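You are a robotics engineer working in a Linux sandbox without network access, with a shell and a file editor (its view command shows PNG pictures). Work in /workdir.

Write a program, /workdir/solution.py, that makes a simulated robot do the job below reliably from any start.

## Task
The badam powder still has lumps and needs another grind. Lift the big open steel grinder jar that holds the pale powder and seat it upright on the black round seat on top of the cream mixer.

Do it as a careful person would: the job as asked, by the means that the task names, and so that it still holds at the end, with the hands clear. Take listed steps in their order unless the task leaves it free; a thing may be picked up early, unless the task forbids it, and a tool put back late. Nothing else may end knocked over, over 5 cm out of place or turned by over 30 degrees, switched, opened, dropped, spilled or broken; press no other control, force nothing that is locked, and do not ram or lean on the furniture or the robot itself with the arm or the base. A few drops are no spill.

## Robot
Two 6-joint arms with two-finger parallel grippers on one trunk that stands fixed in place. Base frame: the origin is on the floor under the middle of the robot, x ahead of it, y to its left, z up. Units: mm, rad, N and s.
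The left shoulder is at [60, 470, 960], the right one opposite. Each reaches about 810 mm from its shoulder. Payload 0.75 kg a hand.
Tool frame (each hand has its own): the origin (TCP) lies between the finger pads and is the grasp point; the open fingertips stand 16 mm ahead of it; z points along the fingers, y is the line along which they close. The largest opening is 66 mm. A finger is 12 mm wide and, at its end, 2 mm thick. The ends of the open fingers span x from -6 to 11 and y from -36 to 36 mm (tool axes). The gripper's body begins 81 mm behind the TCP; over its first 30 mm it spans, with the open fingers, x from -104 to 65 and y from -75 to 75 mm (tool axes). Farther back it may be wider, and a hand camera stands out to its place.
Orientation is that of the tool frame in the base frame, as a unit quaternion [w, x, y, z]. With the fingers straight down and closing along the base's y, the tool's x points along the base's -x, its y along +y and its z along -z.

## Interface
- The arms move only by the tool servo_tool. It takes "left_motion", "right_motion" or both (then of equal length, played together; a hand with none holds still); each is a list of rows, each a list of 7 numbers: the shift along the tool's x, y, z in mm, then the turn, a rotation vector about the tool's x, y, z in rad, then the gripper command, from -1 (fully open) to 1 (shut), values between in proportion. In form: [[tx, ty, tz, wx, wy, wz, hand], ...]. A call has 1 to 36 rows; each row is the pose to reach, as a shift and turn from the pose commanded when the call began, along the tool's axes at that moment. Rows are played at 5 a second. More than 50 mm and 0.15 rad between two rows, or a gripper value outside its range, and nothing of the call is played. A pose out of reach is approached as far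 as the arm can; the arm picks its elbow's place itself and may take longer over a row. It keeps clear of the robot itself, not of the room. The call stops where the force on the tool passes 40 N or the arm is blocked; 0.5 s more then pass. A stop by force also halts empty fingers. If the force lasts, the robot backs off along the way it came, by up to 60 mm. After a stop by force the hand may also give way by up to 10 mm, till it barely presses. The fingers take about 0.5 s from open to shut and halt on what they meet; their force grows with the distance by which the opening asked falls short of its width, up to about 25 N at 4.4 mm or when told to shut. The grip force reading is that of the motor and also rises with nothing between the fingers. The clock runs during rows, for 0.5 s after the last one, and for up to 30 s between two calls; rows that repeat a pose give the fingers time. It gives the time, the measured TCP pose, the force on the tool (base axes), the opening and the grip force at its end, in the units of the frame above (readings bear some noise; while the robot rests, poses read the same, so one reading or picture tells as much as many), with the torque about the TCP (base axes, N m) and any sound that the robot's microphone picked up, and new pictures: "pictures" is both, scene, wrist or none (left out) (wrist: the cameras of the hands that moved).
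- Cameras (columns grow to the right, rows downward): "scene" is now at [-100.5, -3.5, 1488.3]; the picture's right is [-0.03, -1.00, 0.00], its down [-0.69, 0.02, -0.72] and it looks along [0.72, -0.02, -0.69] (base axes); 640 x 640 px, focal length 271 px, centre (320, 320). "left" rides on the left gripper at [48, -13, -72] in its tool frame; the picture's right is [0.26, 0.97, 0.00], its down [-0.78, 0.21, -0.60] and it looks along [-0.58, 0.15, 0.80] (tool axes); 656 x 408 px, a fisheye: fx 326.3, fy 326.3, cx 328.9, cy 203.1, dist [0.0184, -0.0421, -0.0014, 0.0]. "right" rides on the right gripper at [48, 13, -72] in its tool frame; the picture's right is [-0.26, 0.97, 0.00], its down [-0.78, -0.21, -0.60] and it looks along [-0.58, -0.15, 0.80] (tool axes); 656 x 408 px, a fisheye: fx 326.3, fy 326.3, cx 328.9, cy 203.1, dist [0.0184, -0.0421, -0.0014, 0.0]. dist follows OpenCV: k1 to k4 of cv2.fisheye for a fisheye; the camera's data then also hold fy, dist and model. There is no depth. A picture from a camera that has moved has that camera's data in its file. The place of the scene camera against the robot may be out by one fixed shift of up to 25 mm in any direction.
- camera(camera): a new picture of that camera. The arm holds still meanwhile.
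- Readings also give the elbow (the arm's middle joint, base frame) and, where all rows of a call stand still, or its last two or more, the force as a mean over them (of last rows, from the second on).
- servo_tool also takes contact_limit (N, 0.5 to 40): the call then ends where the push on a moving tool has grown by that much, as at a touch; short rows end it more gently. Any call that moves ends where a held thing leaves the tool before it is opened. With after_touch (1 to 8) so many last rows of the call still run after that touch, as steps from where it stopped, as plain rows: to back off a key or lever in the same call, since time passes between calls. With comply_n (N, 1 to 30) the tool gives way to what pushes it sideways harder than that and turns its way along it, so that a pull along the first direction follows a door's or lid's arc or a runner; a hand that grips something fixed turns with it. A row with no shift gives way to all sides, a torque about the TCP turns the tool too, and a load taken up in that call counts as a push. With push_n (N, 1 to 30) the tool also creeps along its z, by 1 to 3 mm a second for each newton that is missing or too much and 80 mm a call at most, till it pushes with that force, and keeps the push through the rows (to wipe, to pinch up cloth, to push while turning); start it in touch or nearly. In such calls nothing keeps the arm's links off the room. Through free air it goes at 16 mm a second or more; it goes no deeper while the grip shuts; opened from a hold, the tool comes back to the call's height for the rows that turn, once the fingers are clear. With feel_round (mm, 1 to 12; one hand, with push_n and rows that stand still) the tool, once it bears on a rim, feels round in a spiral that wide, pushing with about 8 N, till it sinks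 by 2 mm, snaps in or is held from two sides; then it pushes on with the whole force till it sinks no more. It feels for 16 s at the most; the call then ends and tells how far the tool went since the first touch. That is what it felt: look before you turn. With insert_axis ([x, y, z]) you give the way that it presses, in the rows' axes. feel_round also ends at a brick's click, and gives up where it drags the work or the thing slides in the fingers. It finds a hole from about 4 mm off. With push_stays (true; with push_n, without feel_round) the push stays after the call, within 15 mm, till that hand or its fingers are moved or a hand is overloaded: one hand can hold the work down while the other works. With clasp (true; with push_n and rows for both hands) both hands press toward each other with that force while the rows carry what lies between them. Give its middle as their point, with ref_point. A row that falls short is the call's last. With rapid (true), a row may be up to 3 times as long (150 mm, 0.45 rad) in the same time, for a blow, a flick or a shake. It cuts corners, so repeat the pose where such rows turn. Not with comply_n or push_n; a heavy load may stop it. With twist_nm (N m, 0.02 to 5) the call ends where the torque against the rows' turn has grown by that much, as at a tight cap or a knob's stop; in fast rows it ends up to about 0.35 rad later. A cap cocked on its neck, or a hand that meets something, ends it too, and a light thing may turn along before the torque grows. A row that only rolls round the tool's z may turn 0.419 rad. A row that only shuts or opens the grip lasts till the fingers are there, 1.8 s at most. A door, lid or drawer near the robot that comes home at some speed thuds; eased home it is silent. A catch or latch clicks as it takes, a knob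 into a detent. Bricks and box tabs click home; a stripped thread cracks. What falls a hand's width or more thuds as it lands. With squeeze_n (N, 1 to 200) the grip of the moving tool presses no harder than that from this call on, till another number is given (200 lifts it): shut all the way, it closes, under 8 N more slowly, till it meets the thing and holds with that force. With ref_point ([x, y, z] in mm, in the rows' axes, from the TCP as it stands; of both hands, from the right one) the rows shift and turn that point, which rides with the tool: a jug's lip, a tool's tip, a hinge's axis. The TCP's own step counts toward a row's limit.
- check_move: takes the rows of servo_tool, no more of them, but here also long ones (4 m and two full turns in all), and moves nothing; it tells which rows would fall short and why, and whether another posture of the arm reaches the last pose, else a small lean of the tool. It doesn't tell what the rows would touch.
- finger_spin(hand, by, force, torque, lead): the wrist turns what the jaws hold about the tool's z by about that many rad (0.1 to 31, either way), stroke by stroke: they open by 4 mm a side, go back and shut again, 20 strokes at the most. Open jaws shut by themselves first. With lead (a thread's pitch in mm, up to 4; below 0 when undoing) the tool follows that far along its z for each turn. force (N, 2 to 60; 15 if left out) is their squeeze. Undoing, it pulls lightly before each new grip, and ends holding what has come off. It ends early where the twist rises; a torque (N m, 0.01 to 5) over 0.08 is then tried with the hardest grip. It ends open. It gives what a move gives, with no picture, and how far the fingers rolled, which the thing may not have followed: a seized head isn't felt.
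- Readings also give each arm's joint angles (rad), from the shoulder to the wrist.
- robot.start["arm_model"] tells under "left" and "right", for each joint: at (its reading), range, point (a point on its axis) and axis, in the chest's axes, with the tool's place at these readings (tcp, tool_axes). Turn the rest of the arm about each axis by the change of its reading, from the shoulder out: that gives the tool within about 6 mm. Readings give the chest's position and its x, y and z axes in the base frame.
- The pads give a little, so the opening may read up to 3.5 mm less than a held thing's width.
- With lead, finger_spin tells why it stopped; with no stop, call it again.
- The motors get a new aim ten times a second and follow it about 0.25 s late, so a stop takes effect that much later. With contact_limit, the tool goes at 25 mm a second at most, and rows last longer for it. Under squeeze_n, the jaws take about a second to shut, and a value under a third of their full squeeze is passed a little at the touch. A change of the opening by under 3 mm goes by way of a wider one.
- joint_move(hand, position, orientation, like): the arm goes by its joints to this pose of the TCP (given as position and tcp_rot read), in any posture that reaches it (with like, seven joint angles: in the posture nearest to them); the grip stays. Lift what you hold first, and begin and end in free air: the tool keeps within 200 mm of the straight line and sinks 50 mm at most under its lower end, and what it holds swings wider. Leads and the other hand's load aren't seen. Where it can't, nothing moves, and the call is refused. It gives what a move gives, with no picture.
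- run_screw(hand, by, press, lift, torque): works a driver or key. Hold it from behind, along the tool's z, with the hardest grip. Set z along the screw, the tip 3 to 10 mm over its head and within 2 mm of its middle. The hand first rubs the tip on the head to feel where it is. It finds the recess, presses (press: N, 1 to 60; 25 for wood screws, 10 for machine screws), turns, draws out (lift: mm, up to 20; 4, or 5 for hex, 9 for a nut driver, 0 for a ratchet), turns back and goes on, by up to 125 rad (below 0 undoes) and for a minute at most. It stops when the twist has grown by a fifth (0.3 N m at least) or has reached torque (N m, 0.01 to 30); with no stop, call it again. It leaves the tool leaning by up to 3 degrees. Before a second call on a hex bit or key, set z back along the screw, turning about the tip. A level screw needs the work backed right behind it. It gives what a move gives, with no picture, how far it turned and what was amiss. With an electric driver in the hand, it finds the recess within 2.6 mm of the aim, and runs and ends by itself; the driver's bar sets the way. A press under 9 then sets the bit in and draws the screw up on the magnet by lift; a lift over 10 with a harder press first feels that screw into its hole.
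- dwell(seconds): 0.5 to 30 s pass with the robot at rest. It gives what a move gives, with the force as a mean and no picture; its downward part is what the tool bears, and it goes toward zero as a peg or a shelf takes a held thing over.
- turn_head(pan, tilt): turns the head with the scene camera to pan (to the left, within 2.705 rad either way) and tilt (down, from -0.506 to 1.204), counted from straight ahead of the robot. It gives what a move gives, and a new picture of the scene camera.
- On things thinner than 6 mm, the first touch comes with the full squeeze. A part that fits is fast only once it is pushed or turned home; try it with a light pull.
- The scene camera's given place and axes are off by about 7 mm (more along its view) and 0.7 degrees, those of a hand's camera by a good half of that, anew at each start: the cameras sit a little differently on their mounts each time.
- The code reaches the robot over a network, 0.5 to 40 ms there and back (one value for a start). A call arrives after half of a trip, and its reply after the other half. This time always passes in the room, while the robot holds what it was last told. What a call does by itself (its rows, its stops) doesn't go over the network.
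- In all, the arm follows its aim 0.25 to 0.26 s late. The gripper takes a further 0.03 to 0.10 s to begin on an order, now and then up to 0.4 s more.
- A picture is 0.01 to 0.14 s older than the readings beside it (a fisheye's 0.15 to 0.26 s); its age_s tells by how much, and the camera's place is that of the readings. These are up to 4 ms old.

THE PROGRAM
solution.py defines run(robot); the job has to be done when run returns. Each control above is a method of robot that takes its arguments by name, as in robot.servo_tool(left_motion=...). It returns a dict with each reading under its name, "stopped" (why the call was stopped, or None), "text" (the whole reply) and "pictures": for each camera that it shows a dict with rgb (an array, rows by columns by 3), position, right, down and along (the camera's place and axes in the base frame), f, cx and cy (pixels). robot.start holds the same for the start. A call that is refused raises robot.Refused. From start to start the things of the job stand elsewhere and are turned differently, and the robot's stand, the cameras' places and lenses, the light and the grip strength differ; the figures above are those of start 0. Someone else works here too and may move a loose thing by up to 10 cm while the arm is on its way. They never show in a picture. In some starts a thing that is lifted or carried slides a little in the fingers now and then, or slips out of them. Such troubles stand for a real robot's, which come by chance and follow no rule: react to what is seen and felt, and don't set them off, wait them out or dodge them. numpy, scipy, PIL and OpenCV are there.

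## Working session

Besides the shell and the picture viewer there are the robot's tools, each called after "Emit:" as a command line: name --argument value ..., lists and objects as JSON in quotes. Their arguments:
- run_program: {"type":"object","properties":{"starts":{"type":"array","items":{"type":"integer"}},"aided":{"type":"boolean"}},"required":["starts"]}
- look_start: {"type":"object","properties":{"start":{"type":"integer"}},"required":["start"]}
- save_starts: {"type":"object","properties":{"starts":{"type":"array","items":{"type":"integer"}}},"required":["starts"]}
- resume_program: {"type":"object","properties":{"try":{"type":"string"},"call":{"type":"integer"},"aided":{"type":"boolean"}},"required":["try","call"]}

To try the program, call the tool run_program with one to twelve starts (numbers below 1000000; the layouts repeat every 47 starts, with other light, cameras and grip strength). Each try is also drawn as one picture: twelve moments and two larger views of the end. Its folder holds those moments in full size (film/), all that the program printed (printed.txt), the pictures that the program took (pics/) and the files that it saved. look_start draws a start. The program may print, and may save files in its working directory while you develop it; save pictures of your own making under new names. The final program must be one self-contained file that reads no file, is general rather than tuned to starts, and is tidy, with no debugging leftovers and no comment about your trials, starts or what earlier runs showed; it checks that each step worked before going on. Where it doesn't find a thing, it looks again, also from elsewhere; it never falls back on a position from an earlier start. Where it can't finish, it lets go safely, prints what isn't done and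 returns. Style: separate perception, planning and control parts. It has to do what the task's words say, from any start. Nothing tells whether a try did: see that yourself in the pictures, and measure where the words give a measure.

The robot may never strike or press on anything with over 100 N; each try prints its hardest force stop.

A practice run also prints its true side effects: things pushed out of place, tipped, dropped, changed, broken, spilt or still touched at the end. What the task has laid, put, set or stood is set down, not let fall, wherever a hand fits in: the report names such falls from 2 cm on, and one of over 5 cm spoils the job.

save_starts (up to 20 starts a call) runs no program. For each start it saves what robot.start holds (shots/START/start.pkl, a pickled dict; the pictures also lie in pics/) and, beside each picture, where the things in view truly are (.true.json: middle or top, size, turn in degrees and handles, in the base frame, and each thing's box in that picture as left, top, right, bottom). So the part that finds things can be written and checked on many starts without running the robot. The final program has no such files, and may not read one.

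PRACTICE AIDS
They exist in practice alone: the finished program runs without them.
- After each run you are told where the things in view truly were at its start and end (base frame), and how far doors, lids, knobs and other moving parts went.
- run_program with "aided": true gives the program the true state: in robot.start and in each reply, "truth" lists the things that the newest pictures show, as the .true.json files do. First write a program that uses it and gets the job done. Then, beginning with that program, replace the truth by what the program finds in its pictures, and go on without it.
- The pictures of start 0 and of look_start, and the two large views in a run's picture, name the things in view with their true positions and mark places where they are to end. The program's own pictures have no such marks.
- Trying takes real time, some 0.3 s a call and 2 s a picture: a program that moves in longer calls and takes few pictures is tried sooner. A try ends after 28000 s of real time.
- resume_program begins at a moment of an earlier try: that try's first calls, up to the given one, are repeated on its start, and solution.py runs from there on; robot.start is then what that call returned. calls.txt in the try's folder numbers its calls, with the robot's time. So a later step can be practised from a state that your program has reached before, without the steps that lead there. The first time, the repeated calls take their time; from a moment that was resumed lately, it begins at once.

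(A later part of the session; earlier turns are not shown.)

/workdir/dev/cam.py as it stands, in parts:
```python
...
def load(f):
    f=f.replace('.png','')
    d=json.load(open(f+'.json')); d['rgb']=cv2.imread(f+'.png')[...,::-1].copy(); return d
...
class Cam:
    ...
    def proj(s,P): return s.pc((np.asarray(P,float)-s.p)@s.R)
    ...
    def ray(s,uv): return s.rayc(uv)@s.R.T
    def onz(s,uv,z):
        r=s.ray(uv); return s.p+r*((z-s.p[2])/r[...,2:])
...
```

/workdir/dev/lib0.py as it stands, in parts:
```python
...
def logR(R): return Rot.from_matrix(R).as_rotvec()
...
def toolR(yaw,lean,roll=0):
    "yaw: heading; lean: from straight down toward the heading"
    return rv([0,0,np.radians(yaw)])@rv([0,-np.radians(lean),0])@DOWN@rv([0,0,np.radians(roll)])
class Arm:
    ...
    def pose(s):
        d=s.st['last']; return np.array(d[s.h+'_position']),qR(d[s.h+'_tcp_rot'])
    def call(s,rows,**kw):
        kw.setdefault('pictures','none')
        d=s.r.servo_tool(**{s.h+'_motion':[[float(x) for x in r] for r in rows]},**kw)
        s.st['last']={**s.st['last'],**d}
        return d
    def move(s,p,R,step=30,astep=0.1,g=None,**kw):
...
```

View /workdir/v/a.png

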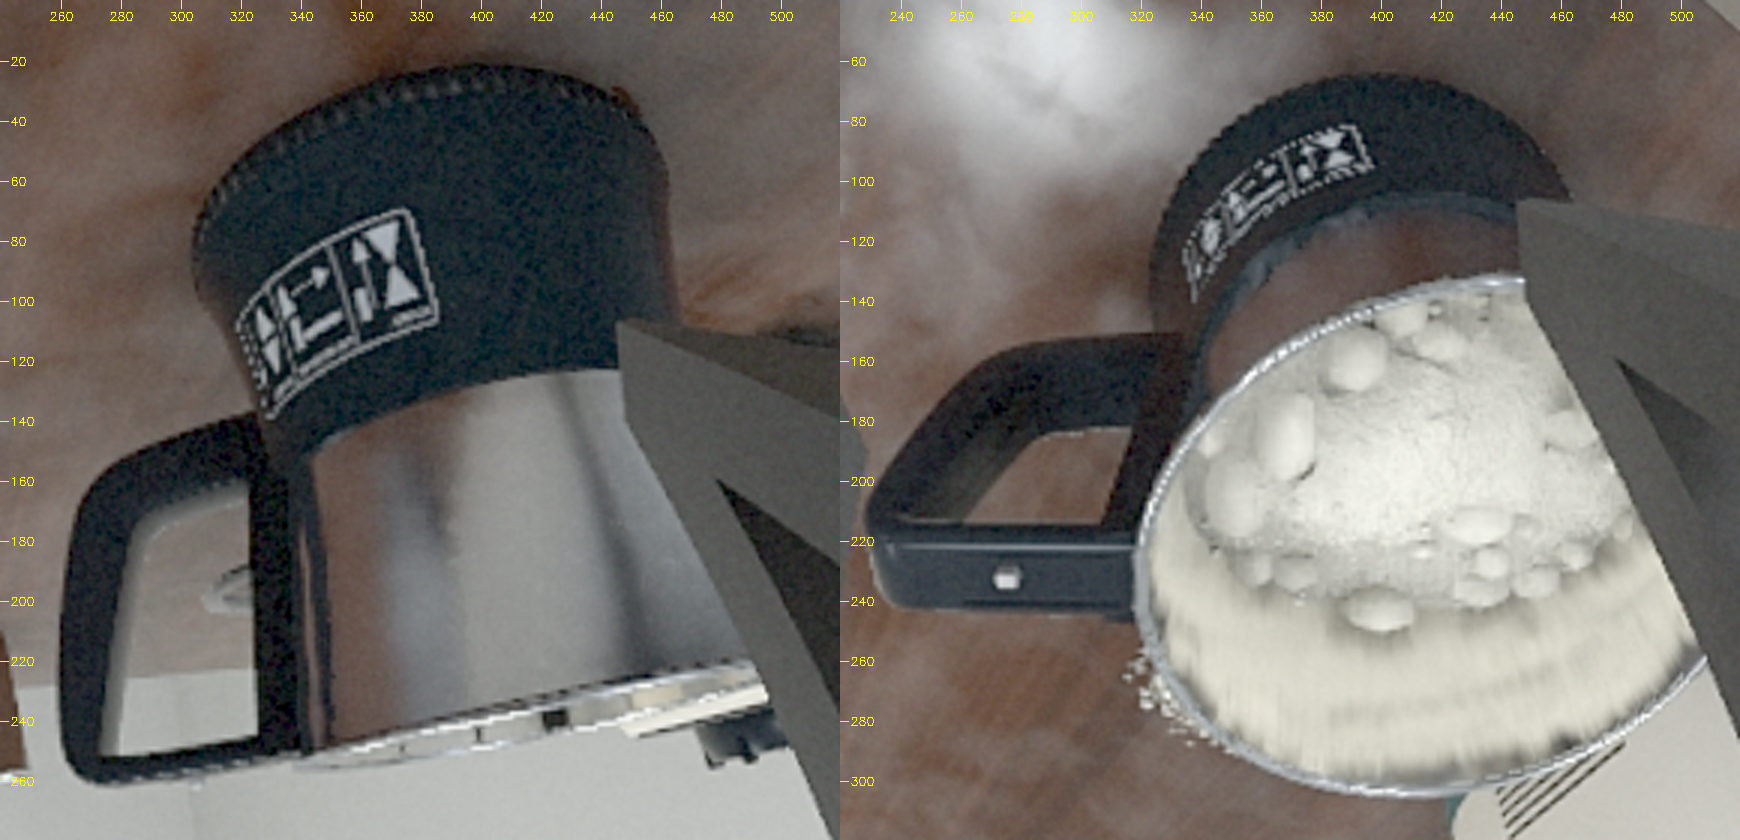

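View /workdir/v/b.png

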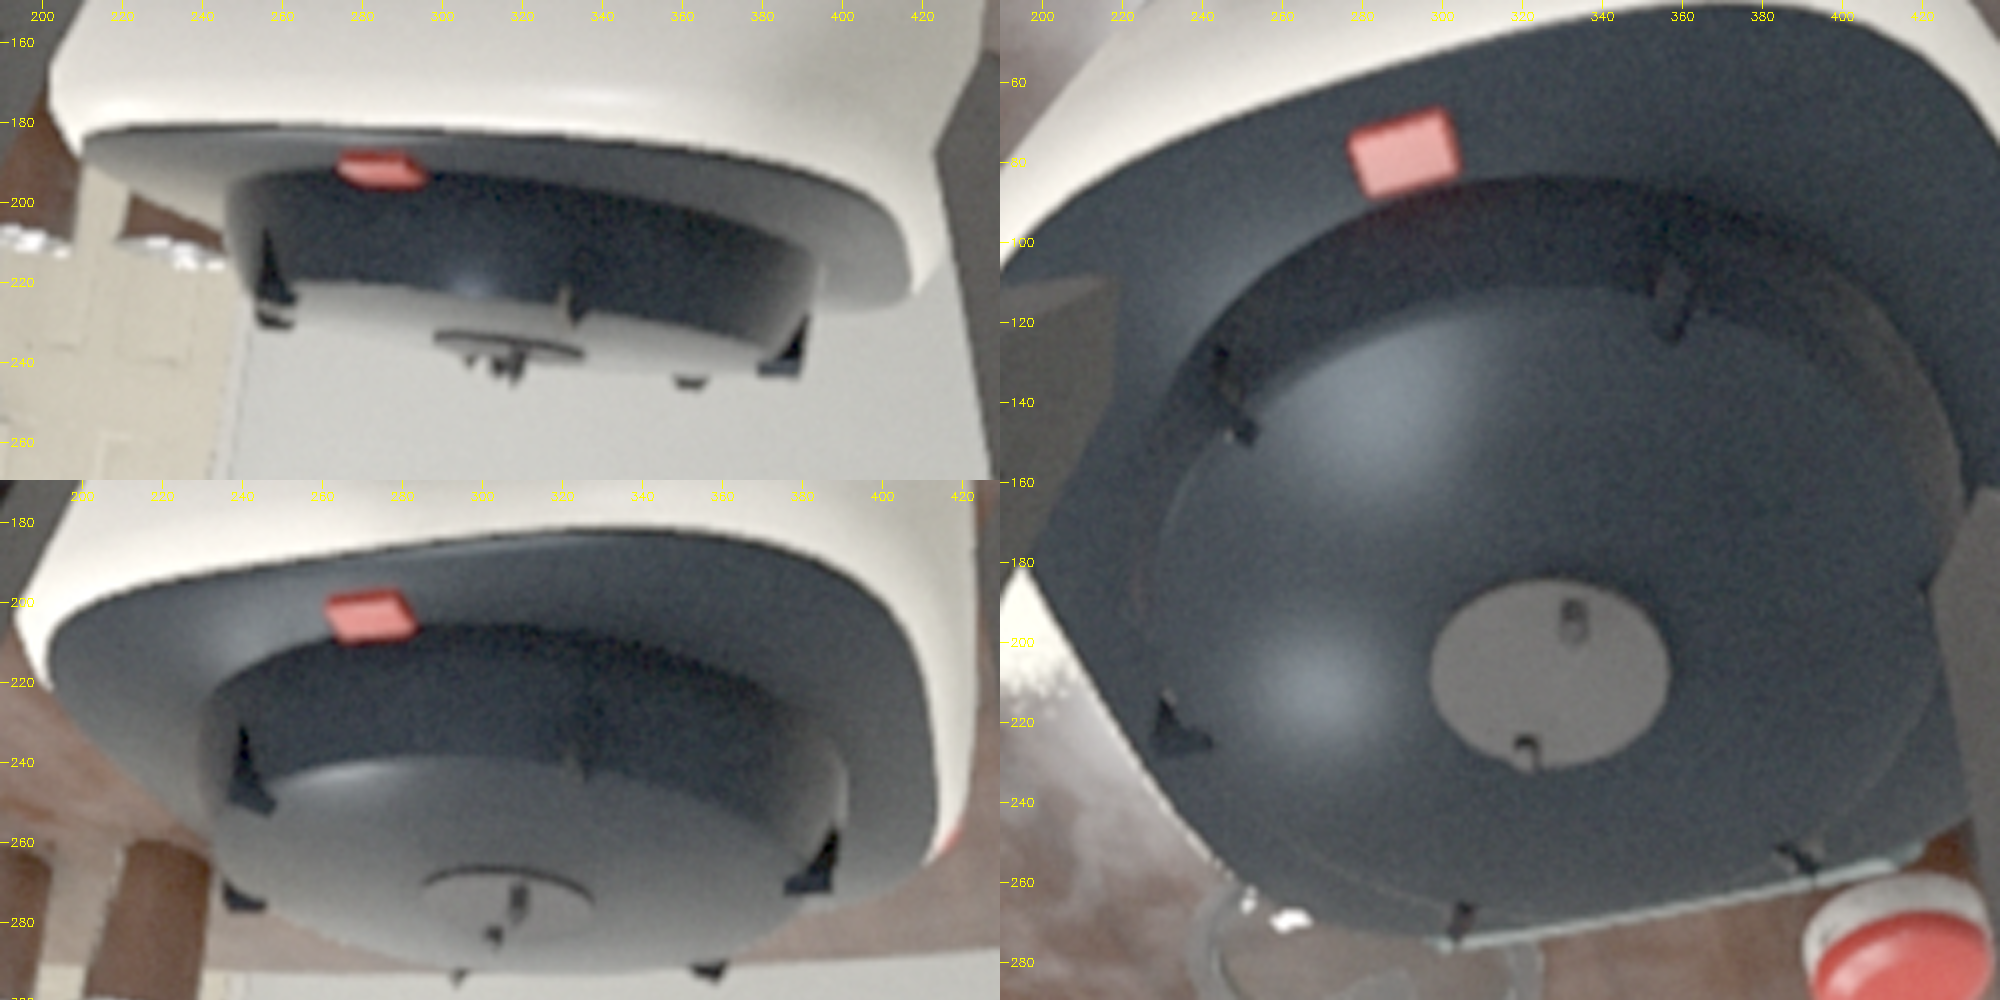

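View /workdir/v/c.png

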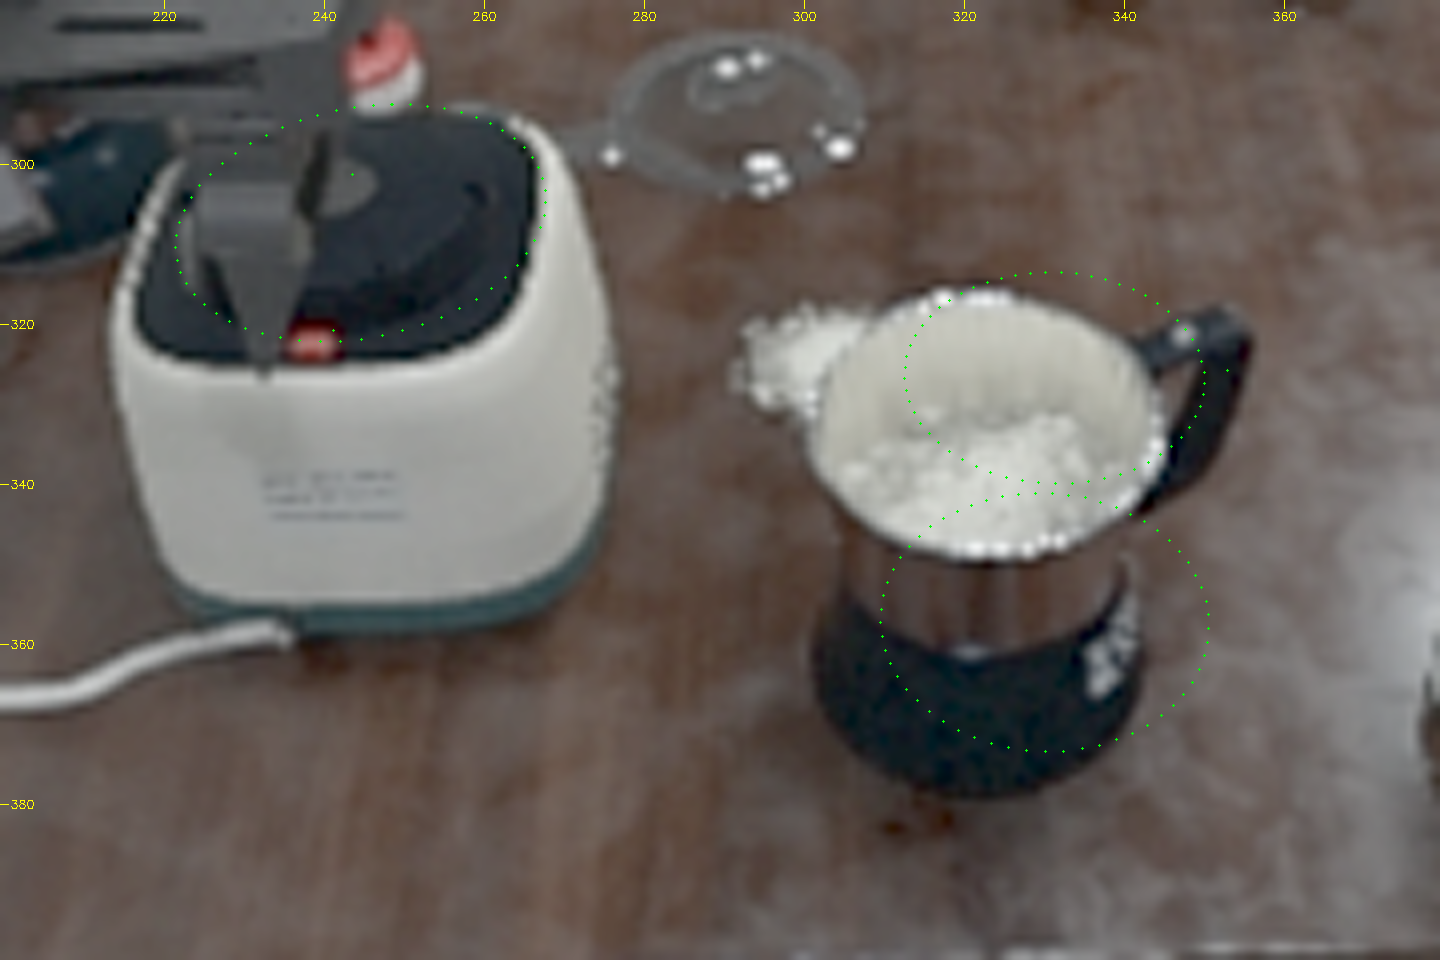

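```bash
cd /workdir; cat > dev/fit1.py <<'E'
import sys; sys.path.insert(0,'dev')
from cam import *
from scipy.optimize import least_squares
P='runs/002_start0/pics/'
def zz(p,o,k,off=0): return (np.array(p,float)-[off,0])/k+o-0.5
A=np.array([484-26.5*.5,-57+26.5*.866,760]); hd=np.array([.5,-.866,0])
obs={'026_right':dict(base=zz([(195,235),(205,205),(250,150),(320,103),(400,75),(480,64),(560,72),(620,92),(655,135)],(240,0),3),
 sk=zz([(320,447),(380,418),(450,392),(530,375),(610,370)],(240,0),3),rim=zz([(340,748),(450,722),(560,695),(660,672),(745,660),(330,768),(450,752)],(240,0),3),pin=zz([197,786],(240,0),3)),
 '021_right':dict(rim=zz([(1135,580),(1150,500),(1190,425),(1250,365),(1340,315),(1430,285),(1515,274),(1145,640),(1190,705),(1260,760),(1340,789),(1430,797),(1540,780),(1630,735),(1700,670)],(220,40),3,840),
 base=zz([(1150,270),(1170,190),(1230,120),(1310,83),(1390,73),(1480,100),(1550,160)],(220,40),3,840),pin=zz([1007,578],(220,40),3,840),sk=zz([(1215,300),(1270,240),(1350,205),(1440,192)],(220,40),3,840))}
cams={k:Cam(load(P+k)) for k in obs}
t=np.linspace(0,2*np.pi,3000)
def circ(z,r): return A+np.c_[r*np.cos(t),r*np.sin(t),0*t+z]
def camx(k,x):
    import copy; c=copy.copy(cams[k]); c.p=c.p+x[:3]; c.R=Rot.from_rotvec(np.radians(x[3:6])).as_matrix()@c.R; return c
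def res(x):
    r=[]
    for i,k in enumerate(obs):
        c=camx(k,x[4+6*i:10+6*i]); o=obs[k]
        for n,(z,R) in dict(base=(1,70),rim=(x[0],x[1]),sk=(x[2],x[3])).items():
            u=c.proj(circ(z,R)); 
            for p in o[n]:
                j=np.argmin(((u-p)**2).sum(1)); tt=u[(j+1)%2999]-u[j-1]; tt/=np.linalg.norm(tt); d=p-u[j]; r.append(d[0]*tt[1]-d[1]*tt[0])
        r+=list(c.proj(A+hd*90.5+[0,0,146])-o['pin']); r+=list(x[4+6*i:10+6*i]/[20,20,20,6,6,6])
    return np.array(r)
s=least_squares(res,np.r_[143,65,65,60,np.zeros(12)],diff_step=None,x_scale=1.0)
print(s.x,np.abs(s.fun).mean())
for i,k in enumerate(obs):
    c=camx(k,s.x[4+6*i:10+6*i])
    if i==0:
        n=np.array([-.866,-.5,0])
        for name,p in dict(o1=(60,650),o2=(62,740),o3=(80,780),o4=(80,500),o5=(120,465),o6=(250,413),i1=(100,752),i2=(112,600),i3=(135,525),i4=(248,485),i5=(256,735),top=(300,757)).items():
            r=c.ray(zz(p,(240,0),3)); out=[]
            for w in (10,-10):
                X=c.p+r*((A+n*w-c.p)@n/(r@n)); out.append([(X-A)@hd,X[2]-760])
            print(name,np.array(out).round(1).tolist())
    else:
        for p in [(890,545),(890,606),(1120,548),(1120,617),(868,540)]:
            X=c.onz(zz(p,(220,40),3,840),760+141)-A; print(p,X@hd,X@np.array([-.866,-.5,0]))
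E
python3 dev/fit1.py
```

```text
[145.253  65.599  72.452  56.324  29.28  -28.137 -33.489   3.802  -5.715   5.126  12.829  -2.426  -9.839  -2.676   0.381   0.52 ] 0.8685459749290559
o1 [[119.8, 106.4], [124.0, 104.4]]
o2 [[123.3, 128.6], [127.8, 128.4]]
o3 [[120.7, 139.1], [124.9, 139.9]]
o4 [[108.6, 69.7], [111.8, 64.7]]
o5 [[97.0, 62.8], [99.2, 57.1]]
o6 [[62.0, 55.8], [61.3, 49.5]]
i1 [[114.4, 133.2], [118.0, 133.4]]
i2 [[104.7, 96.5], [107.6, 93.7]]
i3 [[95.8, 78.9], [97.9, 74.6]]
i4 [[66.0, 74.3], [65.6, 69.6]]
i5 [[75.6, 135.9], [76.1, 136.4]]
top [[66.0, 143.3], [65.7, 144.3]]
(890, 545) 114.42681361009004 2.9170834990025654
(890, 606) 117.15370365570327 -13.413842929708913
(1120, 548) 68.7314130989095 4.495695193879449
(1120, 617) 69.01026346026659 -13.341798333952859
(868, 540) 118.88211719312267 3.9256516282599847
```

```bash
cd /workdir; cat >> dev/lib0.py <<'E'
def U(a): return np.array([np.cos(np.radians(a)),np.sin(np.radians(a)),0])
def jar(d):
    for t in d['truth']:
        if t['name']=='big grinder jar': return t
def axis(t): return np.array(t['centre'])-26.5*U(t['yaw'])
def pj(d,tag=''):
    t=jar(d)
    if t: print('   JAR',tag,axis(t),t['centre'],'yaw',t['yaw'],'tilt',t['tilt'],t['foot_top_z'],t['handles'],[x['now'] for x in d['truth'] if x['name']=='mixer seat pin'])
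E
cat > dev/e2.py <<'E'
def run(robot):
    st={'last':dict(robot.start)}
    L=Arm(robot,'left',st);Rr=Arm(robot,'right',st)
    T={t['name']:t for t in robot.start['truth']}
    S=np.array(T['mixer jar seat']['top']);J=axis(T['big grinder jar'])
    Rr.move([300,-330,1100],toolR(50,0))
    Rr.move([330,-260,960],toolR(60,35))
    h=-45; lean=40
    G=J+65*U(h+90); G[2]=904-14
    R=toolR(h,lean)
    L.move(G+[0,0,110],R); robot.camera(camera='left')
    L.move(G+[0,0,45],R); L.move(G+[0,0,45],R); robot.camera(camera='left')
    L.move(G,R,step=10); d=L.move(G,R,pictures='both'); pj(d); robot.camera(camera='right')
    for g in (0,0.6,1):
        L.g=g; d=L.call([[0,0,0,0,0,0,g]]*3); pj(d,'grip'); print(d['left_grip_width'],d['left_grip_force'],d['left_position'],d['left_wrist_force'])
    robot.camera(camera='right')
    d=L.move(G+[0,0,50],R,step=10,pictures='both'); pj(d); robot.camera(camera='right')
    d=robot.dwell(seconds=3); pj(d)
    d=L.move(G+[0,0,195],R,step=15,pictures='both'); pj(d)
    R2=toolR(-25,lean)
    G2=S+65*U(65); G2[2]=G[2]+195
    d=L.move(G2,R2,step=20,pictures='both'); pj(d)
    Rr.move([430,-60,980],toolR(65,40)); robot.camera(camera='right')
    d=robot.dwell(seconds=3); pj(d); print(d['text'])
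E
cat dev/lib0.py dev/e2.py > solution.py; cat > dev/show.py <<'E'
import cv2, numpy as np, glob, sys
def g(im): return (255*(im/255.)**0.55).astype(np.uint8)
run=glob.glob(f'runs/{sys.argv[1]}_*')[0]
fs=[]
for a in sys.argv[2:]: fs+=sorted(glob.glob(f'{run}/pics/*{a}*.png'))
ims=[]
for f in fs:
    im=g(cv2.imread(f))
    if 'scene' in f: im=cv2.resize(im[200:404,110:438],None,fx=2,fy=2,interpolation=cv2.INTER_CUBIC)
    cv2.putText(im,f.split('/')[-1][:-4],(5,20),0,.6,(0,255,255),2); ims.append(im)
n=3 if len(ims)>4 else 2
while len(ims)%n: ims.append(ims[0]*0)
cv2.imwrite('v/a.png',np.vstack([np.hstack(ims[k:k+n]) for k in range(0,len(ims),n)]))
E
```

```text
(no output)
```

Emit:
run_program --starts '[0]' --aided true

```text
start 0: the program ran to its end; ended at 31 s after 22 calls; force stops 2, the hardest at 40 N; side effects: jar is still touched; picture: runs/003_start0/film.png
truly, at the start (base frame, mm): big grinder jar middle [484.0, -57.0, 833.0], turned -60.0 degrees; mixer jar seat top [580.0, 220.0, 910.0], turned 90.0 degrees; mixer motor coupler middle [580.0, 220.0, 932.0], turned to -0.0 degrees (shut 0.0, open 360.0); mixer grinder middle [582.0, 220.0, 847.0], turned 90.0 degrees; flour sieve middle [415.0, -285.0, 784.0], turned 90.0 degrees
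truly, at the end (base frame, mm): big grinder jar middle [508.0, 26.0, 841.0], turned -61.0 degrees; mixer motor coupler middle [580.0, 220.0, 932.0], turned to -0.0 degrees (shut 0.0, open 360.0); mixer grinder middle [582.0, 220.0, 847.0], turned 90.0 degrees; flour sieve middle [415.0, -285.0, 784.0], turned 90.0 degrees; big grinder jar lid middle [829.0, 96.0, 780.0], turned 110.0 degrees; dial middle [830.0, 275.0, 808.0], turned to 0.0 degrees (shut 0.0, open 355.0); kitchen timer middle [830.0, 275.0, 777.0], turned 80.0 degrees; mixer grinder cord middle [501.0, 468.0, 784.0]; steel milk jug middle [416.0, -441.0, 828.0], turned -120.0 degrees; small grinder jar lid middle [780.0, 444.0, 884.0], turned 125.0 degrees; small grinder jar middle [778.0, 447.0, 815.0], turned 125.0 degrees
truly, parts that move: mixer motor coupler turns from 0 (shut) to 360 (open) degrees: -0 at the start, -0 to -0 on the way, -0 at the end; dial turns from 0 (shut) to 355 (open) degrees: 0 at the start, 0 to 0 on the way, 0 at the end; big grinder jar lid pin slides from 0 (shut) to 3 (open) mm: -0 at the start, -0 to -0 on the way, -0 at the end
ip [466.646 -29.607 833.   ] [477.0, -54.0, 833.0] yaw -67.0 tilt 0 [760.0, 907.0] [[510.0, -134.0, 862.0]] []
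6.2 24.2 [516.1, 11.8, 888.0] [-2.2, 2.6, 5.7]
left move [516.712  11.912 940.   ] err [ -5.112   1.988 -42.8  ] [ 3.27   3.024 -0.536] F [3.3, -3.6, -12.9] [-0.24, 0.11, -0.01] w 5.0 None t 18.6
   JAR  [466.221 -26.791 837.   ] [477.0, -51.0, 837.0] yaw -66.0 tilt 4 [758.0, 917.0] [[510.0, -131.0, 864.0]] []
   JAR  [467.646 -26.607 838.   ] [478.0, -51.0, 838.0] yaw -67.0 tilt 5 [758.0, 919.0] [[510.0, -131.0, 865.0]] []
left move [ 516.712   11.912 1085.   ] err [  -4.512    6.788 -172.6  ] [ 5.603  4.172 -0.994] F [8.3, -6.3, 2.8] [0.41, 0.34, -0.13] w 4.5 stopped in row 6 (left hand): the force on the tool passed its limit at 40 N (the readings are from after the stop); the commanded pose is now the measured one t 23.8
   JAR  [471.503 -14.26  844.   ] [481.0, -39.0, 844.0] yaw -69.0 tilt 11 [753.0, 934.0] [[507.0, -123.0, 866.0]] []
left move [ 607.47  278.91 1085.  ] err [ -73.57 -185.91 -179.4 ] [  5.755   8.415 -14.784] F [-6.8, 10.7, -2.1] [-0.08, 0.23, 0.01] w 4.2 stopped in row 7 (left hand): the force on the tool passed its limit at 40 N (the readings are from after the stop); the commanded pose is now the measured one t 25.6
   JAR  [495.75  50.95 841.  ] [509.0, 28.0, 841.0] yaw -60.0 tilt 7 [757.0, 924.0] [[549.0, -50.0, 867.0]] []
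right move [430 -60 980] err [-1.7 -1.9 -0.3] [-0.325  0.094 -0.376] F [-12.9, -10.9, -1.5] [0.11, -0.28, -0.09] w 66.0 None t 27.9
   JAR  [495.153  49.177 841.   ] [508.0, 26.0, 841.0] yaw -61.0 tilt 8 [757.0, 926.0] [[547.0, -52.0, 867.0]] []
time: 31.4
left_position: [533.4, 90.9, 907.0]
left_tcp_rot: [0.245, 0.333, 0.907, -0.086]
left_wrist_force: [-3.9, 7.7, -1.7]
left_mean force: [-5.45, 8.03, -2.15]
left_wrist_torque: [-0.18, 0.02, -0.04]
left_grip_width: 4.0
left_grip_force: 25.0
left_joint angles: [0.672, 0.611, 0.0, 1.269, 0.012, 0.737, -0.037]
left_elbow: [233.0, 332.2, 1171.0]
right_position: [428.8, -61.5, 980.0]
right_tcp_rot: [0.288, -0.503, 0.795, 0.182]
right_wrist_force: [-10.9, -9.9, -1.3]
right_mean force: [-11.73, -10.02, -1.8]
right_wrist_torque: [0.11, -0.27, -0.09]
right_grip_width: 66.0
right_grip_force: 0.0
right_joint angles: [0.75, 0.298, 0.0, 1.595, 0.412, 0.628, -0.635]
right_elbow: [166.2, -370.9, 1229.0]
chest position: [-0.0, -0.1, 960.0]
chest axes: [[1.0, 0.0, 0.0], [0.0, 1.0, 0.0], [0.0, 0.0, 1.0]]
head pan, tilt: [-0.033, 0.759]
stops so far: 2, the hardest at 40 N
```

```bash
cd /workdir; head -24 runs/003_start0/printed.txt | cut -c1-250; python3 dev/show.py 003 0[01][1-9]_ 010 020; ls runs/003_start0/pics/*.png
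```

```text
right move [ 300 -330 1100] err [ 0.5  0.5 -2.9] [ 0.374  0.553 -0.098] F [11.2, 7.3, 7.4] [-0.25, 0.26, -0.07] w 66.0 None t 2.8
right move [ 330 -260  960] err [-0.5 -1.3 10.2] [ 0.673 -1.103  0.16 ] F [-0.5, 0.2, 8.4] [-0.15, 0.3, 0.22] w 66.0 None t 4.9
left move [ 516.712   11.912 1000.   ] err [-2.612  2.188  1.7  ] [0.534 0.438 0.066] F [-15.8, 14.7, -2.8] [0.33, 0.31, 0.02] w 66.0 None t 7.8
left move [516.712  11.912 935.   ] err [ 2.988 -4.212  3.9  ] [-0.731 -0.649 -0.213] F [1.5, -1.1, 6.6] [0.22, 0.37, -0.01] w 66.0 None t 9.1
left move [516.712  11.912 935.   ] err [ 0.388 -0.512 -3.7  ] [-0.058  0.058  0.19 ] F [2.4, -4.0, 4.2] [-0.07, -0.16, 0.0] w 66.0 None t 10.0
left move [516.712  11.912 890.   ] err [-1.712  0.788  4.3  ] [-0.177 -0.052  0.028] F [1.9, -2.0, 5.5] [0.3, 0.3, 0.03] w 66.0 None t 11.8
left move [516.712  11.912 890.   ] err [-1.412  1.488 -4.1  ] [ 0.551  0.272 -0.159] F [-15.8, 14.7, 1.2] [-0.31, -0.22, -0.04] w 66.0 None t 12.7
   JAR  [470.75 -34.05 833.  ] [484.0, -57.0, 833.0] yaw -60.0 tilt 0 [760.0, 906.0] [[527.0, -132.0, 862.0]] []
   JAR grip [471.153 -32.823 833.   ] [484.0, -56.0, 833.0] yaw -61.0 tilt 0 [760.0, 906.0] [[526.0, -132.0, 862.0]] []
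33.0 0.1 [515.3, 12.2, 886.8] [-5.2, 3.4, 4.4]
   JAR grip [471.559 -32.602 833.   ] [484.0, -56.0, 833.0] yaw -62.0 tilt 0 [760.0, 906.0] [[524.0, -132.0, 862.0]] []
13.5 0.5 [515.2, 11.5, 887.6] [-14.0, 12.9, 1.7]
   JAR grip [466.646 -29.607 833.   ] [477.0, -54.0, 833.0] yaw -67.0 tilt 0 [760.0, 907.0] [[510.0, -134.0, 862.0]] []
6.2 24.2 [516.1, 11.8, 888.0] [-2.2, 2.6, 5.7]
left move [516.712  11.912 940.   ] err [ -5.112   1.988 -42.8  ] [ 3.27   3.024 -0.536] F [3.3, -3.6, -12.9] [-0.24, 0.11, -0.01] w 5.0 None t 18.6
   JAR  [466.221 -26.791 837.   ] [477.0, -51.0, 837.0] yaw -66.0 tilt 4 [758.0, 917.0] [[510.0, -131.0, 864.0]] []
   JAR  [467.646 -26.607 838.   ] [478.0, -51.0, 838.0] yaw -67.0 tilt 5 [758.0, 919.0] [[510.0, -131.0, 865.0]] []
left move [ 516.712   11.912 1085.   ] err [  -4.512    6.788 -172.6  ] [ 5.603  4.172 -0.994] F [8.3, -6.3, 2.8] [0.41, 0.34, -0.13] w 4.5 stopped in row 6 (left hand): the force on the tool passed its limit at 40 N (the readings are from after the 
   JAR  [471.503 -14.26  844.   ] [481.0, -39.0, 844.0] yaw -69.0 tilt 11 [753.0, 934.0] [[507.0, -123.0, 866.0]] []
left move [ 607.47  278.91 1085.  ] err [ -73.57 -185.91 -179.4 ] [  5.755   8.415 -14.784] F [-6.8, 10.7, -2.1] [-0.08, 0.23, 0.01] w 4.2 stopped in row 7 (left hand): the force on the tool passed its limit at 40 N (the readings are from after the s
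   JAR  [495.75  50.95 841.  ] [509.0, 28.0, 841.0] yaw -60.0 tilt 7 [757.0, 924.0] [[549.0, -50.0, 867.0]] []
right move [430 -60 980] err [-1.7 -1.9 -0.3] [-0.325  0.094 -0.376] F [-12.9, -10.9, -1.5] [0.11, -0.28, -0.09] w 66.0 None t 27.9
   JAR  [495.153  49.177 841.   ] [508.0, 26.0, 841.0] yaw -61.0 tilt 8 [757.0, 926.0] [[547.0, -52.0, 867.0]] []
time: 31.4
runs/003_start0/pics/000_left.png
runs/003_start0/pics/000_right.png
runs/003_start0/pics/000_scene.png
runs/003_start0/pics/005_left.png
runs/003_start0/pics/008_left.png
runs/003_start0/pics/010_left.png
runs/003_start0/pics/010_scene.png
runs/003_start0/pics/011_right.png
runs/003_start0/pics/015_right.png
runs/003_start0/pics/016_left.png
runs/003_start0/pics/016_scene.png
runs/003_start0/pics/017_right.png
runs/003_start0/pics/019_left.png
runs/003_start0/pics/019_scene.png
runs/003_start0/pics/020_left.png
runs/003_start0/pics/020_scene.png
runs/003_start0/pics/022_right.png
```

View /workdir/v/a.png

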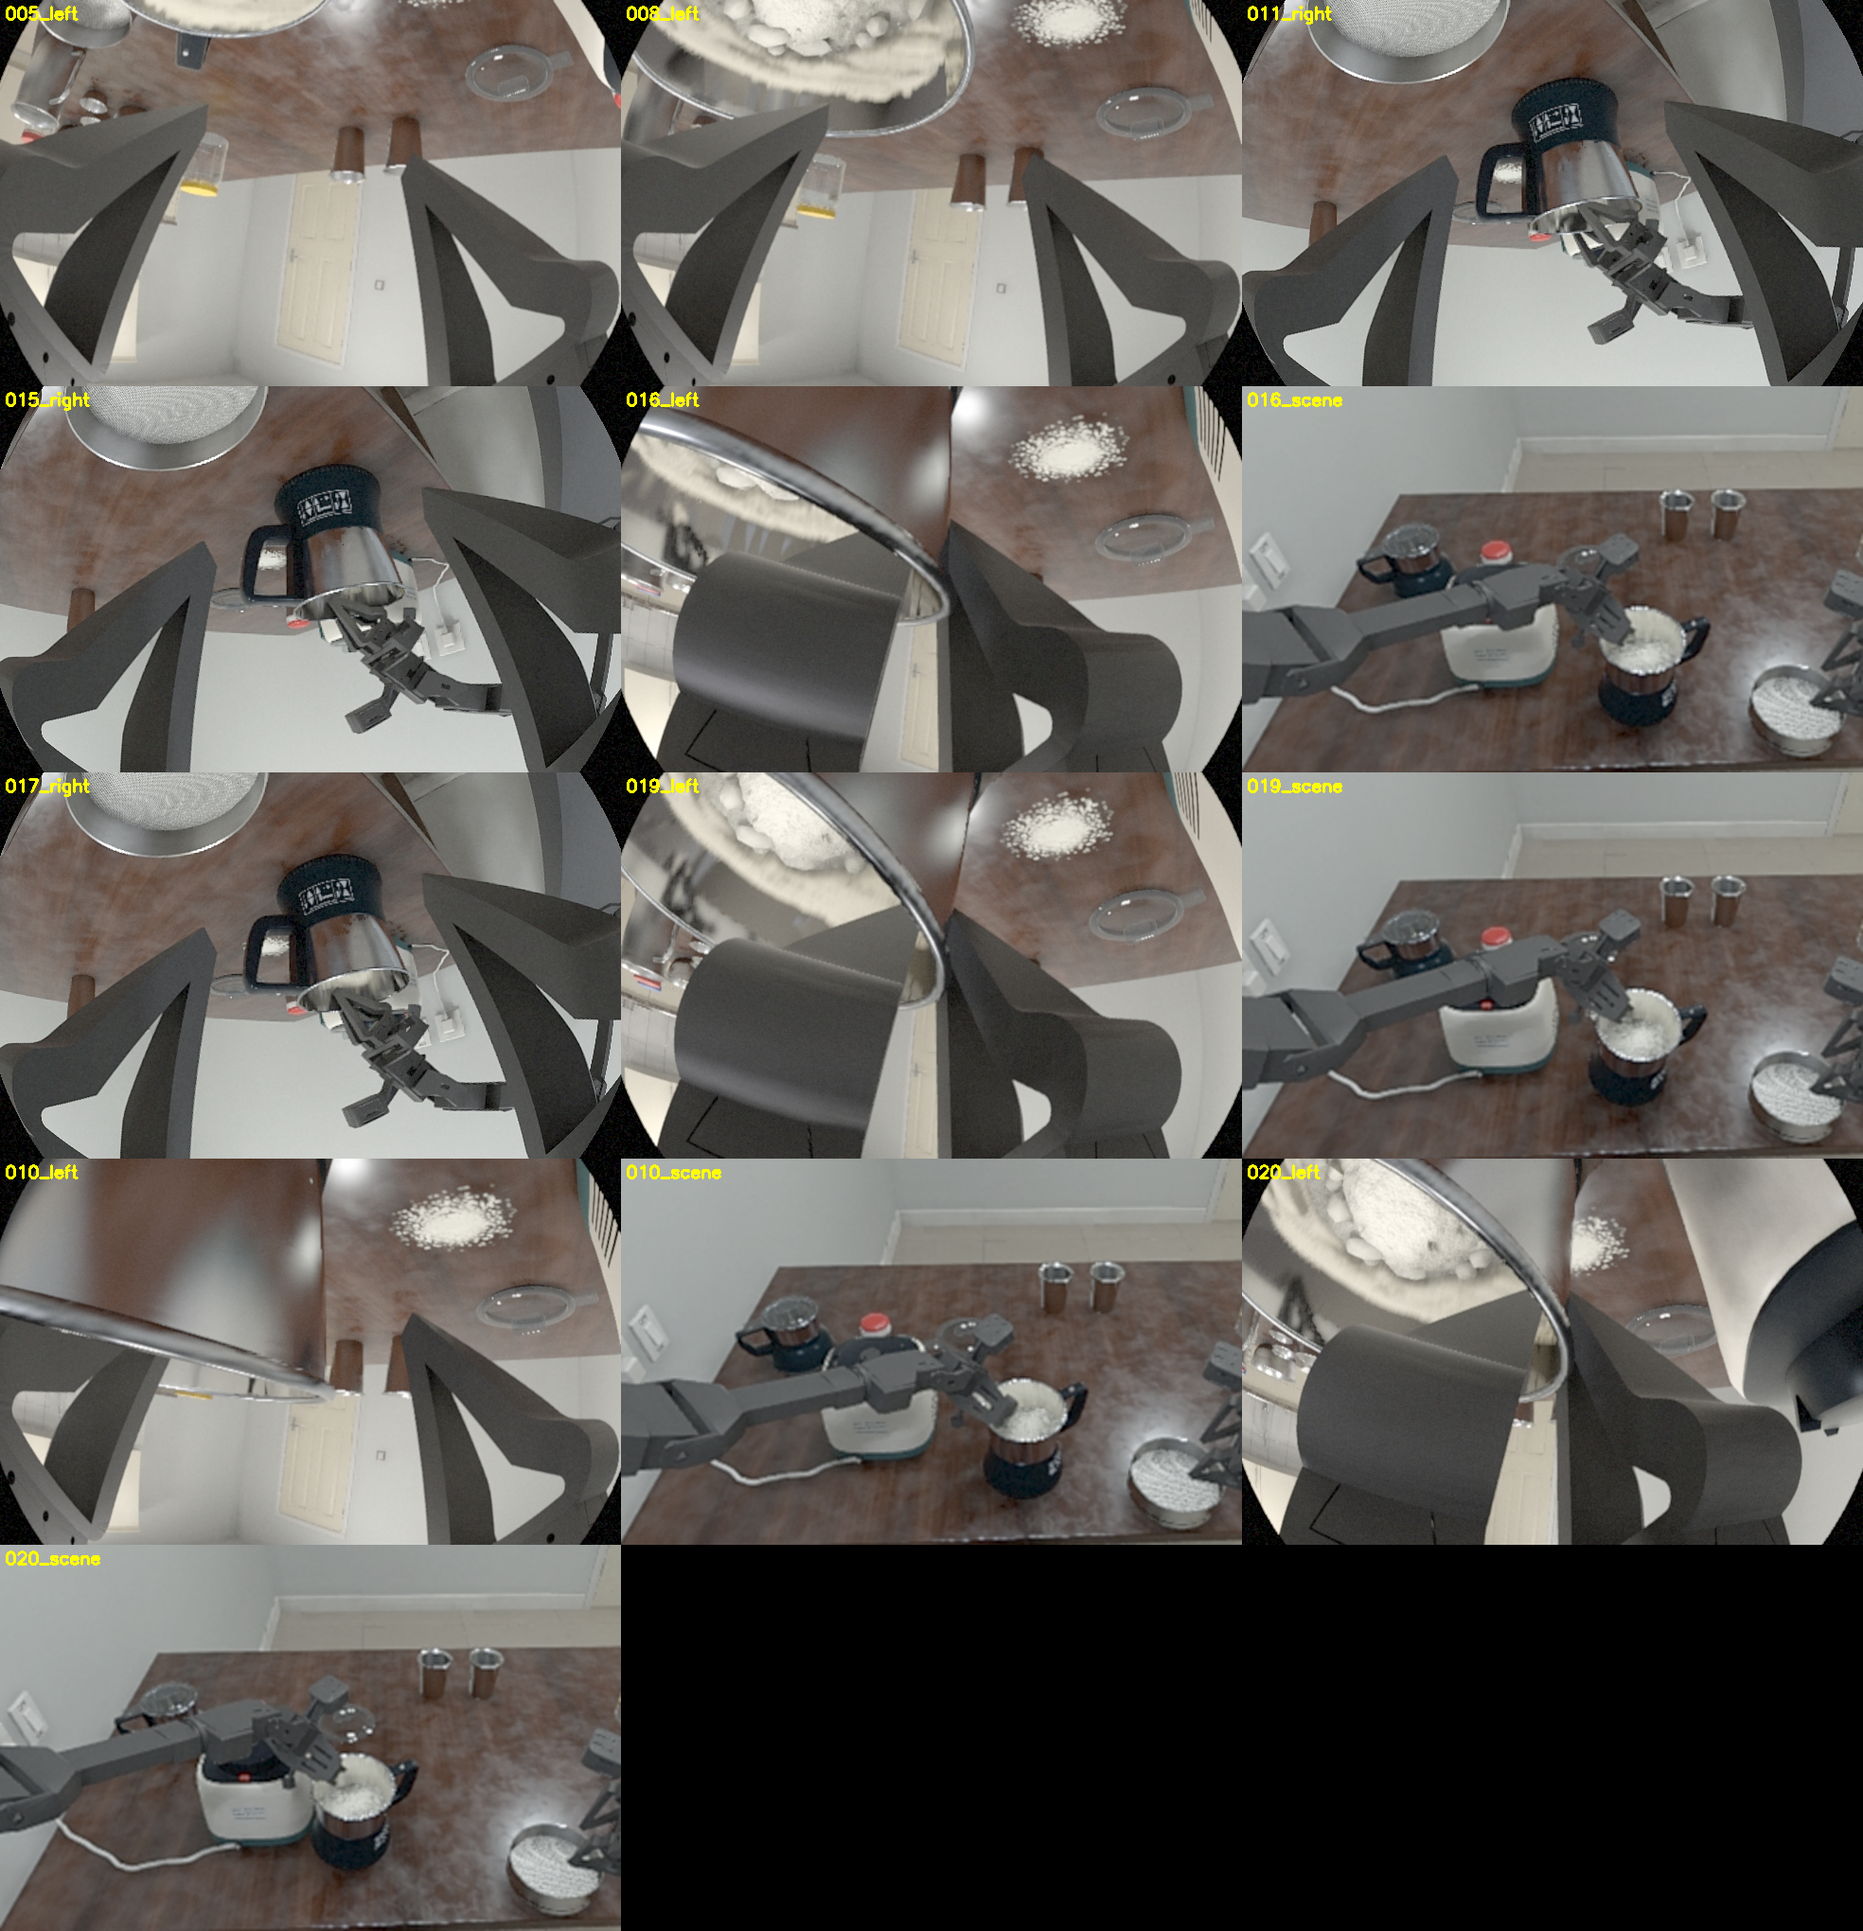

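```bash
cd /workdir; cat runs/003_start0/calls.txt | tr '\n' ';'; cat > dev/e3.py <<'E'
def run(robot):
    st={'last':dict(robot.start)}
    L=Arm(robot,'left',st);Rr=Arm(robot,'right',st); L.g=1
    p,R=L.pose()
    up=R.T@[0,0,1.]
    tot=0
    for k in range(14):
        d=L.call([[*(up*7.5),0,0,0,1],[*(up*15),0,0,0,1]]+[[*(up*15),0,0,0,1]]*3); tot+=15
        p1,R1=L.pose()
        print(tot,p1-p,np.degrees(logR(R1@R.T)),d['left_mean force'],d['left_wrist_torque'],d['left_grip_width'],d['left_joint angles'],d['stopped']); pj(d)
        if d['stopped']: break
        if k in (5,9,13): robot.camera(camera='right')
    robot.camera(camera='left');robot.camera(camera='scene')
E
cat dev/lib0.py dev/e3.py > solution.py
```

```text
1 2.8 s servo_tool;2 4.9 s servo_tool;3 7.8 s servo_tool;4 7.8 s camera;5 9.1 s servo_tool;6 10.0 s servo_tool;7 10.1 s camera;8 11.8 s servo_tool;9 12.7 s servo_tool;10 12.7 s camera;11 14.1 s servo_tool;12 15.4 s servo_tool;13 16.7 s servo_tool;14 16.7 s camera;15 18.6 s servo_tool;16 18.6 s camera;17 22.2 s dwell;18 23.8 s servo_tool;19 25.6 s servo_tool;20 27.9 s servo_tool;21 27.9 s camera;22 31.4 s dwell;
```

Emit:
resume_program --try "runs/003_start0" --call 14 --aided true

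```text
start 0: the program ran to its end; ended at 38 s after 19 calls; force stops 0; side effects: jar is still touched; picture: runs/004_start0/film.png
truly, at the start (base frame, mm): big grinder jar middle [484.0, -57.0, 833.0], turned -60.0 degrees; mixer jar seat top [580.0, 220.0, 910.0], turned 90.0 degrees; mixer motor coupler middle [580.0, 220.0, 932.0], turned to -0.0 degrees (shut 0.0, open 360.0); mixer grinder middle [582.0, 220.0, 847.0], turned 90.0 degrees; flour sieve middle [415.0, -285.0, 784.0], turned 90.0 degrees
truly, at the end (base frame, mm): big grinder jar middle [492.0, -47.0, 1002.0], turned -70.0 degrees; mixer jar seat top [580.0, 220.0, 910.0], turned 90.0 degrees; flour sieve middle [415.0, -285.0, 784.0], turned 90.0 degrees; steel milk jug middle [416.0, -441.0, 828.0], turned -120.0 degrees; mixer motor coupler middle [580.0, 220.0, 932.0], turned to -0.0 degrees (shut 0.0, open 360.0); mixer grinder middle [582.0, 220.0, 847.0], turned 90.0 degrees; spice pot lid middle [405.0, -610.0, 844.0], turned 90.0 degrees; spice pot middle [405.0, -610.0, 804.0], turned 90.0 degrees; big grinder jar lid middle [829.0, 96.0, 780.0], turned 110.0 degrees; cardamom bowl middle [525.0, -615.0, 774.0], turned 90.0 degrees
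truly, parts that move: mixer motor coupler turns from 0 (shut) to 360 (open) degrees: -0 at the start, -0 to -0 on the way, -0 at the end; dial turns from 0 (shut) to 355 (open) degrees: 0 at the start, 0 to 0 on the way, 0 at the end
3, 0.002] None
   JAR  [471.073 -22.43  843.   ] [481.0, -47.0, 843.0] yaw -68.0 tilt 10 [756.0, 930.0] [[509.0, -129.0, 868.0]] []
90 [-3.   2.4 30.4] [ 4.942  3.009 -1.247] [3.17, -3.88, -18.55] [-0.07, -0.41, 0.04] 5.0 [0.791, 0.698, 0.0, 1.1, -0.007, 0.749, -0.01] None
   JAR  [473.936 -16.098 847.   ] [483.0, -41.0, 847.0] yaw -70.0 tilt 15 [752.0, 942.0] [[507.0, -126.0, 868.0]] []
105 [-2.5  1.9 40.1] [ 5.18   3.304 -1.216] [6.4, -7.01, -19.89] [-0.08, -0.4, 0.03] 5.0 [0.789, 0.698, 0.0, 1.063, -0.009, 0.794, -0.01] None
   JAR  [474.936 -16.098 857.   ] [484.0, -41.0, 857.0] yaw -70.0 tilt 15 [761.0, 952.0] [[507.0, -126.0, 877.0]] []
120 [-1.3  1.  51.2] [ 5.518  3.559 -1.15 ] [9.06, -9.27, -19.77] [-0.04, -0.42, 0.0] 5.0 [0.789, 0.698, 0.0, 1.025, -0.009, 0.84, -0.009] None
   JAR  [475.936 -16.098 868.   ] [485.0, -41.0, 868.0] yaw -70.0 tilt 15 [772.0, 964.0] [[508.0, -127.0, 888.0]] []
135 [ 0.8 -0.4 68.2] [ 5.333  3.398 -1.154] [8.26, -8.38, -18.93] [-0.05, -0.41, 0.01] 5.0 [0.789, 0.698, 0.0, 0.967, -0.009, 0.892, -0.009] None
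   JAR  [477.936 -18.098 885.   ] [487.0, -43.0, 885.0] yaw -70.0 tilt 15 [789.0, 981.0] [[511.0, -129.0, 905.0]] []
150 [ 1.  -0.8 82.2] [ 5.442  3.475 -1.035] [10.62, -9.32, -18.84] [-0.11, -0.41, 0.0] 5.0 [0.789, 0.698, 0.0, 0.92, -0.009, 0.942, -0.009] None
   JAR  [477.936 -18.098 899.   ] [487.0, -43.0, 899.0] yaw -70.0 tilt 15 [803.0, 995.0] [[511.0, -129.0, 919.0]] []
165 [  2.   -1.8 100.4] [ 5.114  3.253 -1.06 ] [7.82, -7.39, -17.55] [-0.03, -0.49, 0.03] 5.0 [0.789, 0.698, 0.0, 0.86, -0.01, 0.995, -0.007] None
   JAR  [479.936 -20.098 917.   ] [489.0, -45.0, 917.0] yaw -70.0 tilt 15 [821.0, 1013.0] [[513.0, -130.0, 937.0]] []
180 [  2.8  -2.2 122.4] [ 4.79   2.841 -1.017] [3.3, -3.18, -17.09] [-0.05, -0.5, 0.0] 5.0 [0.789, 0.7, 0.0, 0.789, -0.01, 1.054, -0.009] None
   JAR  [480.936 -21.098 939.   ] [490.0, -46.0, 939.0] yaw -70.0 tilt 15 [844.0, 1034.0] [[514.0, -131.0, 960.0]] []
195 [  3.2  -2.9 151.5] [ 3.966  1.887 -0.894] [-6.23, 6.52, -16.48] [0.03, -0.45, 0.03] 5.0 [0.789, 0.703, 0.0, 0.693, -0.01, 1.126, -0.009] None
   JAR  [482.936 -22.098 969.   ] [492.0, -47.0, 969.0] yaw -70.0 tilt 15 [875.0, 1062.0] [[515.0, -132.0, 991.0]] []
210 [  2.1  -1.3 183.9] [ 2.935  0.899 -0.927] [-17.79, 18.57, -19.09] [-0.01, -0.48, 0.03] 5.0 [0.789, 0.71, 0.0, 0.579, -0.01, 1.208, -0.009] None
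   JAR  [ 482.936  -22.098 1002.   ] [492.0, -47.0, 1002.0] yaw -70.0 tilt 15 [909.0, 1094.0] [[515.0, -131.0, 1026.0]] []
```

```bash
cd /workdir; head -12 runs/004_start0/printed.txt | cut -c1-250; python3 dev/show.py 004 _; ls runs/004_start0/pics/*.png
```

```text
15 [-1.6  0.9  0.3] [ 0.883  0.813 -0.072] [-8.25, 7.72, -3.02] [-0.63, -0.02, -0.22] 6.0 [0.789, 0.703, 0.0, 1.225, 0.002, 0.541, 0.01] None
   JAR  [465.221 -29.791 833.   ] [476.0, -54.0, 833.0] yaw -66.0 tilt 0 [760.0, 907.0] [[511.0, -133.0, 862.0]] []
30 [-4.1  2.1  1.3] [1.791 1.892 0.066] [-4.47, 2.67, -8.82] [-0.45, -0.09, 0.01] 5.5 [0.789, 0.703, 0.0, 1.211, 0.002, 0.579, 0.014] None
   JAR  [463.801 -29.983 834.   ] [475.0, -54.0, 834.0] yaw -65.0 tilt 1 [759.0, 908.0] [[512.0, -133.0, 862.0]] []
45 [-5.   2.6  5.5] [ 2.705  2.371 -0.456] [-2.61, 1.42, -12.86] [-0.34, -0.07, 0.1] 5.0 [0.789, 0.703, 0.0, 1.19, 0.002, 0.621, 0.005] None
   JAR  [464.801 -27.983 836.   ] [476.0, -52.0, 836.0] yaw -65.0 tilt 2 [759.0, 913.0] [[511.0, -131.0, 863.0]] []
60 [-5.3  3.1 11.6] [ 3.314  2.904 -0.458] [1.87, -3.0, -15.11] [-0.38, -0.08, 0.04] 4.8 [0.791, 0.7, 0.0, 1.169, 0.0, 0.66, 0.005] None
   JAR  [466.221 -24.791 839.   ] [477.0, -49.0, 839.0] yaw -66.0 tilt 5 [758.0, 920.0] [[510.0, -130.0, 865.0]] []
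75 [-4.3  2.2 21. ] [ 3.986  3.097 -0.676] [4.3, -5.48, -16.22] [-0.28, -0.16, 0.05] 4.5 [0.791, 0.698, 0.0, 1.134, 0.0, 0.703, 0.002] None
   JAR  [471.073 -22.43  843.   ] [481.0, -47.0, 843.0] yaw -68.0 tilt 10 [756.0, 930.0] [[509.0, -129.0, 868.0]] []
90 [-3.   2.4 30.4] [ 4.942  3.009 -1.247] [3.17, -3.88, -18.55] [-0.07, -0.41, 0.04] 5.0 [0.791, 0.698, 0.0, 1.1, -0.007, 0.749, -0.01] None
   JAR  [473.936 -16.098 847.   ] [483.0, -41.0, 847.0] yaw -70.0 tilt 15 [752.0, 942.0] [[507.0, -126.0, 868.0]] []
runs/004_start0/pics/017_right.png
runs/004_start0/pics/026_right.png
runs/004_start0/pics/032_right.png
runs/004_start0/pics/038_right.png
runs/004_start0/pics/039_left.png
runs/004_start0/pics/040_scene.png
```

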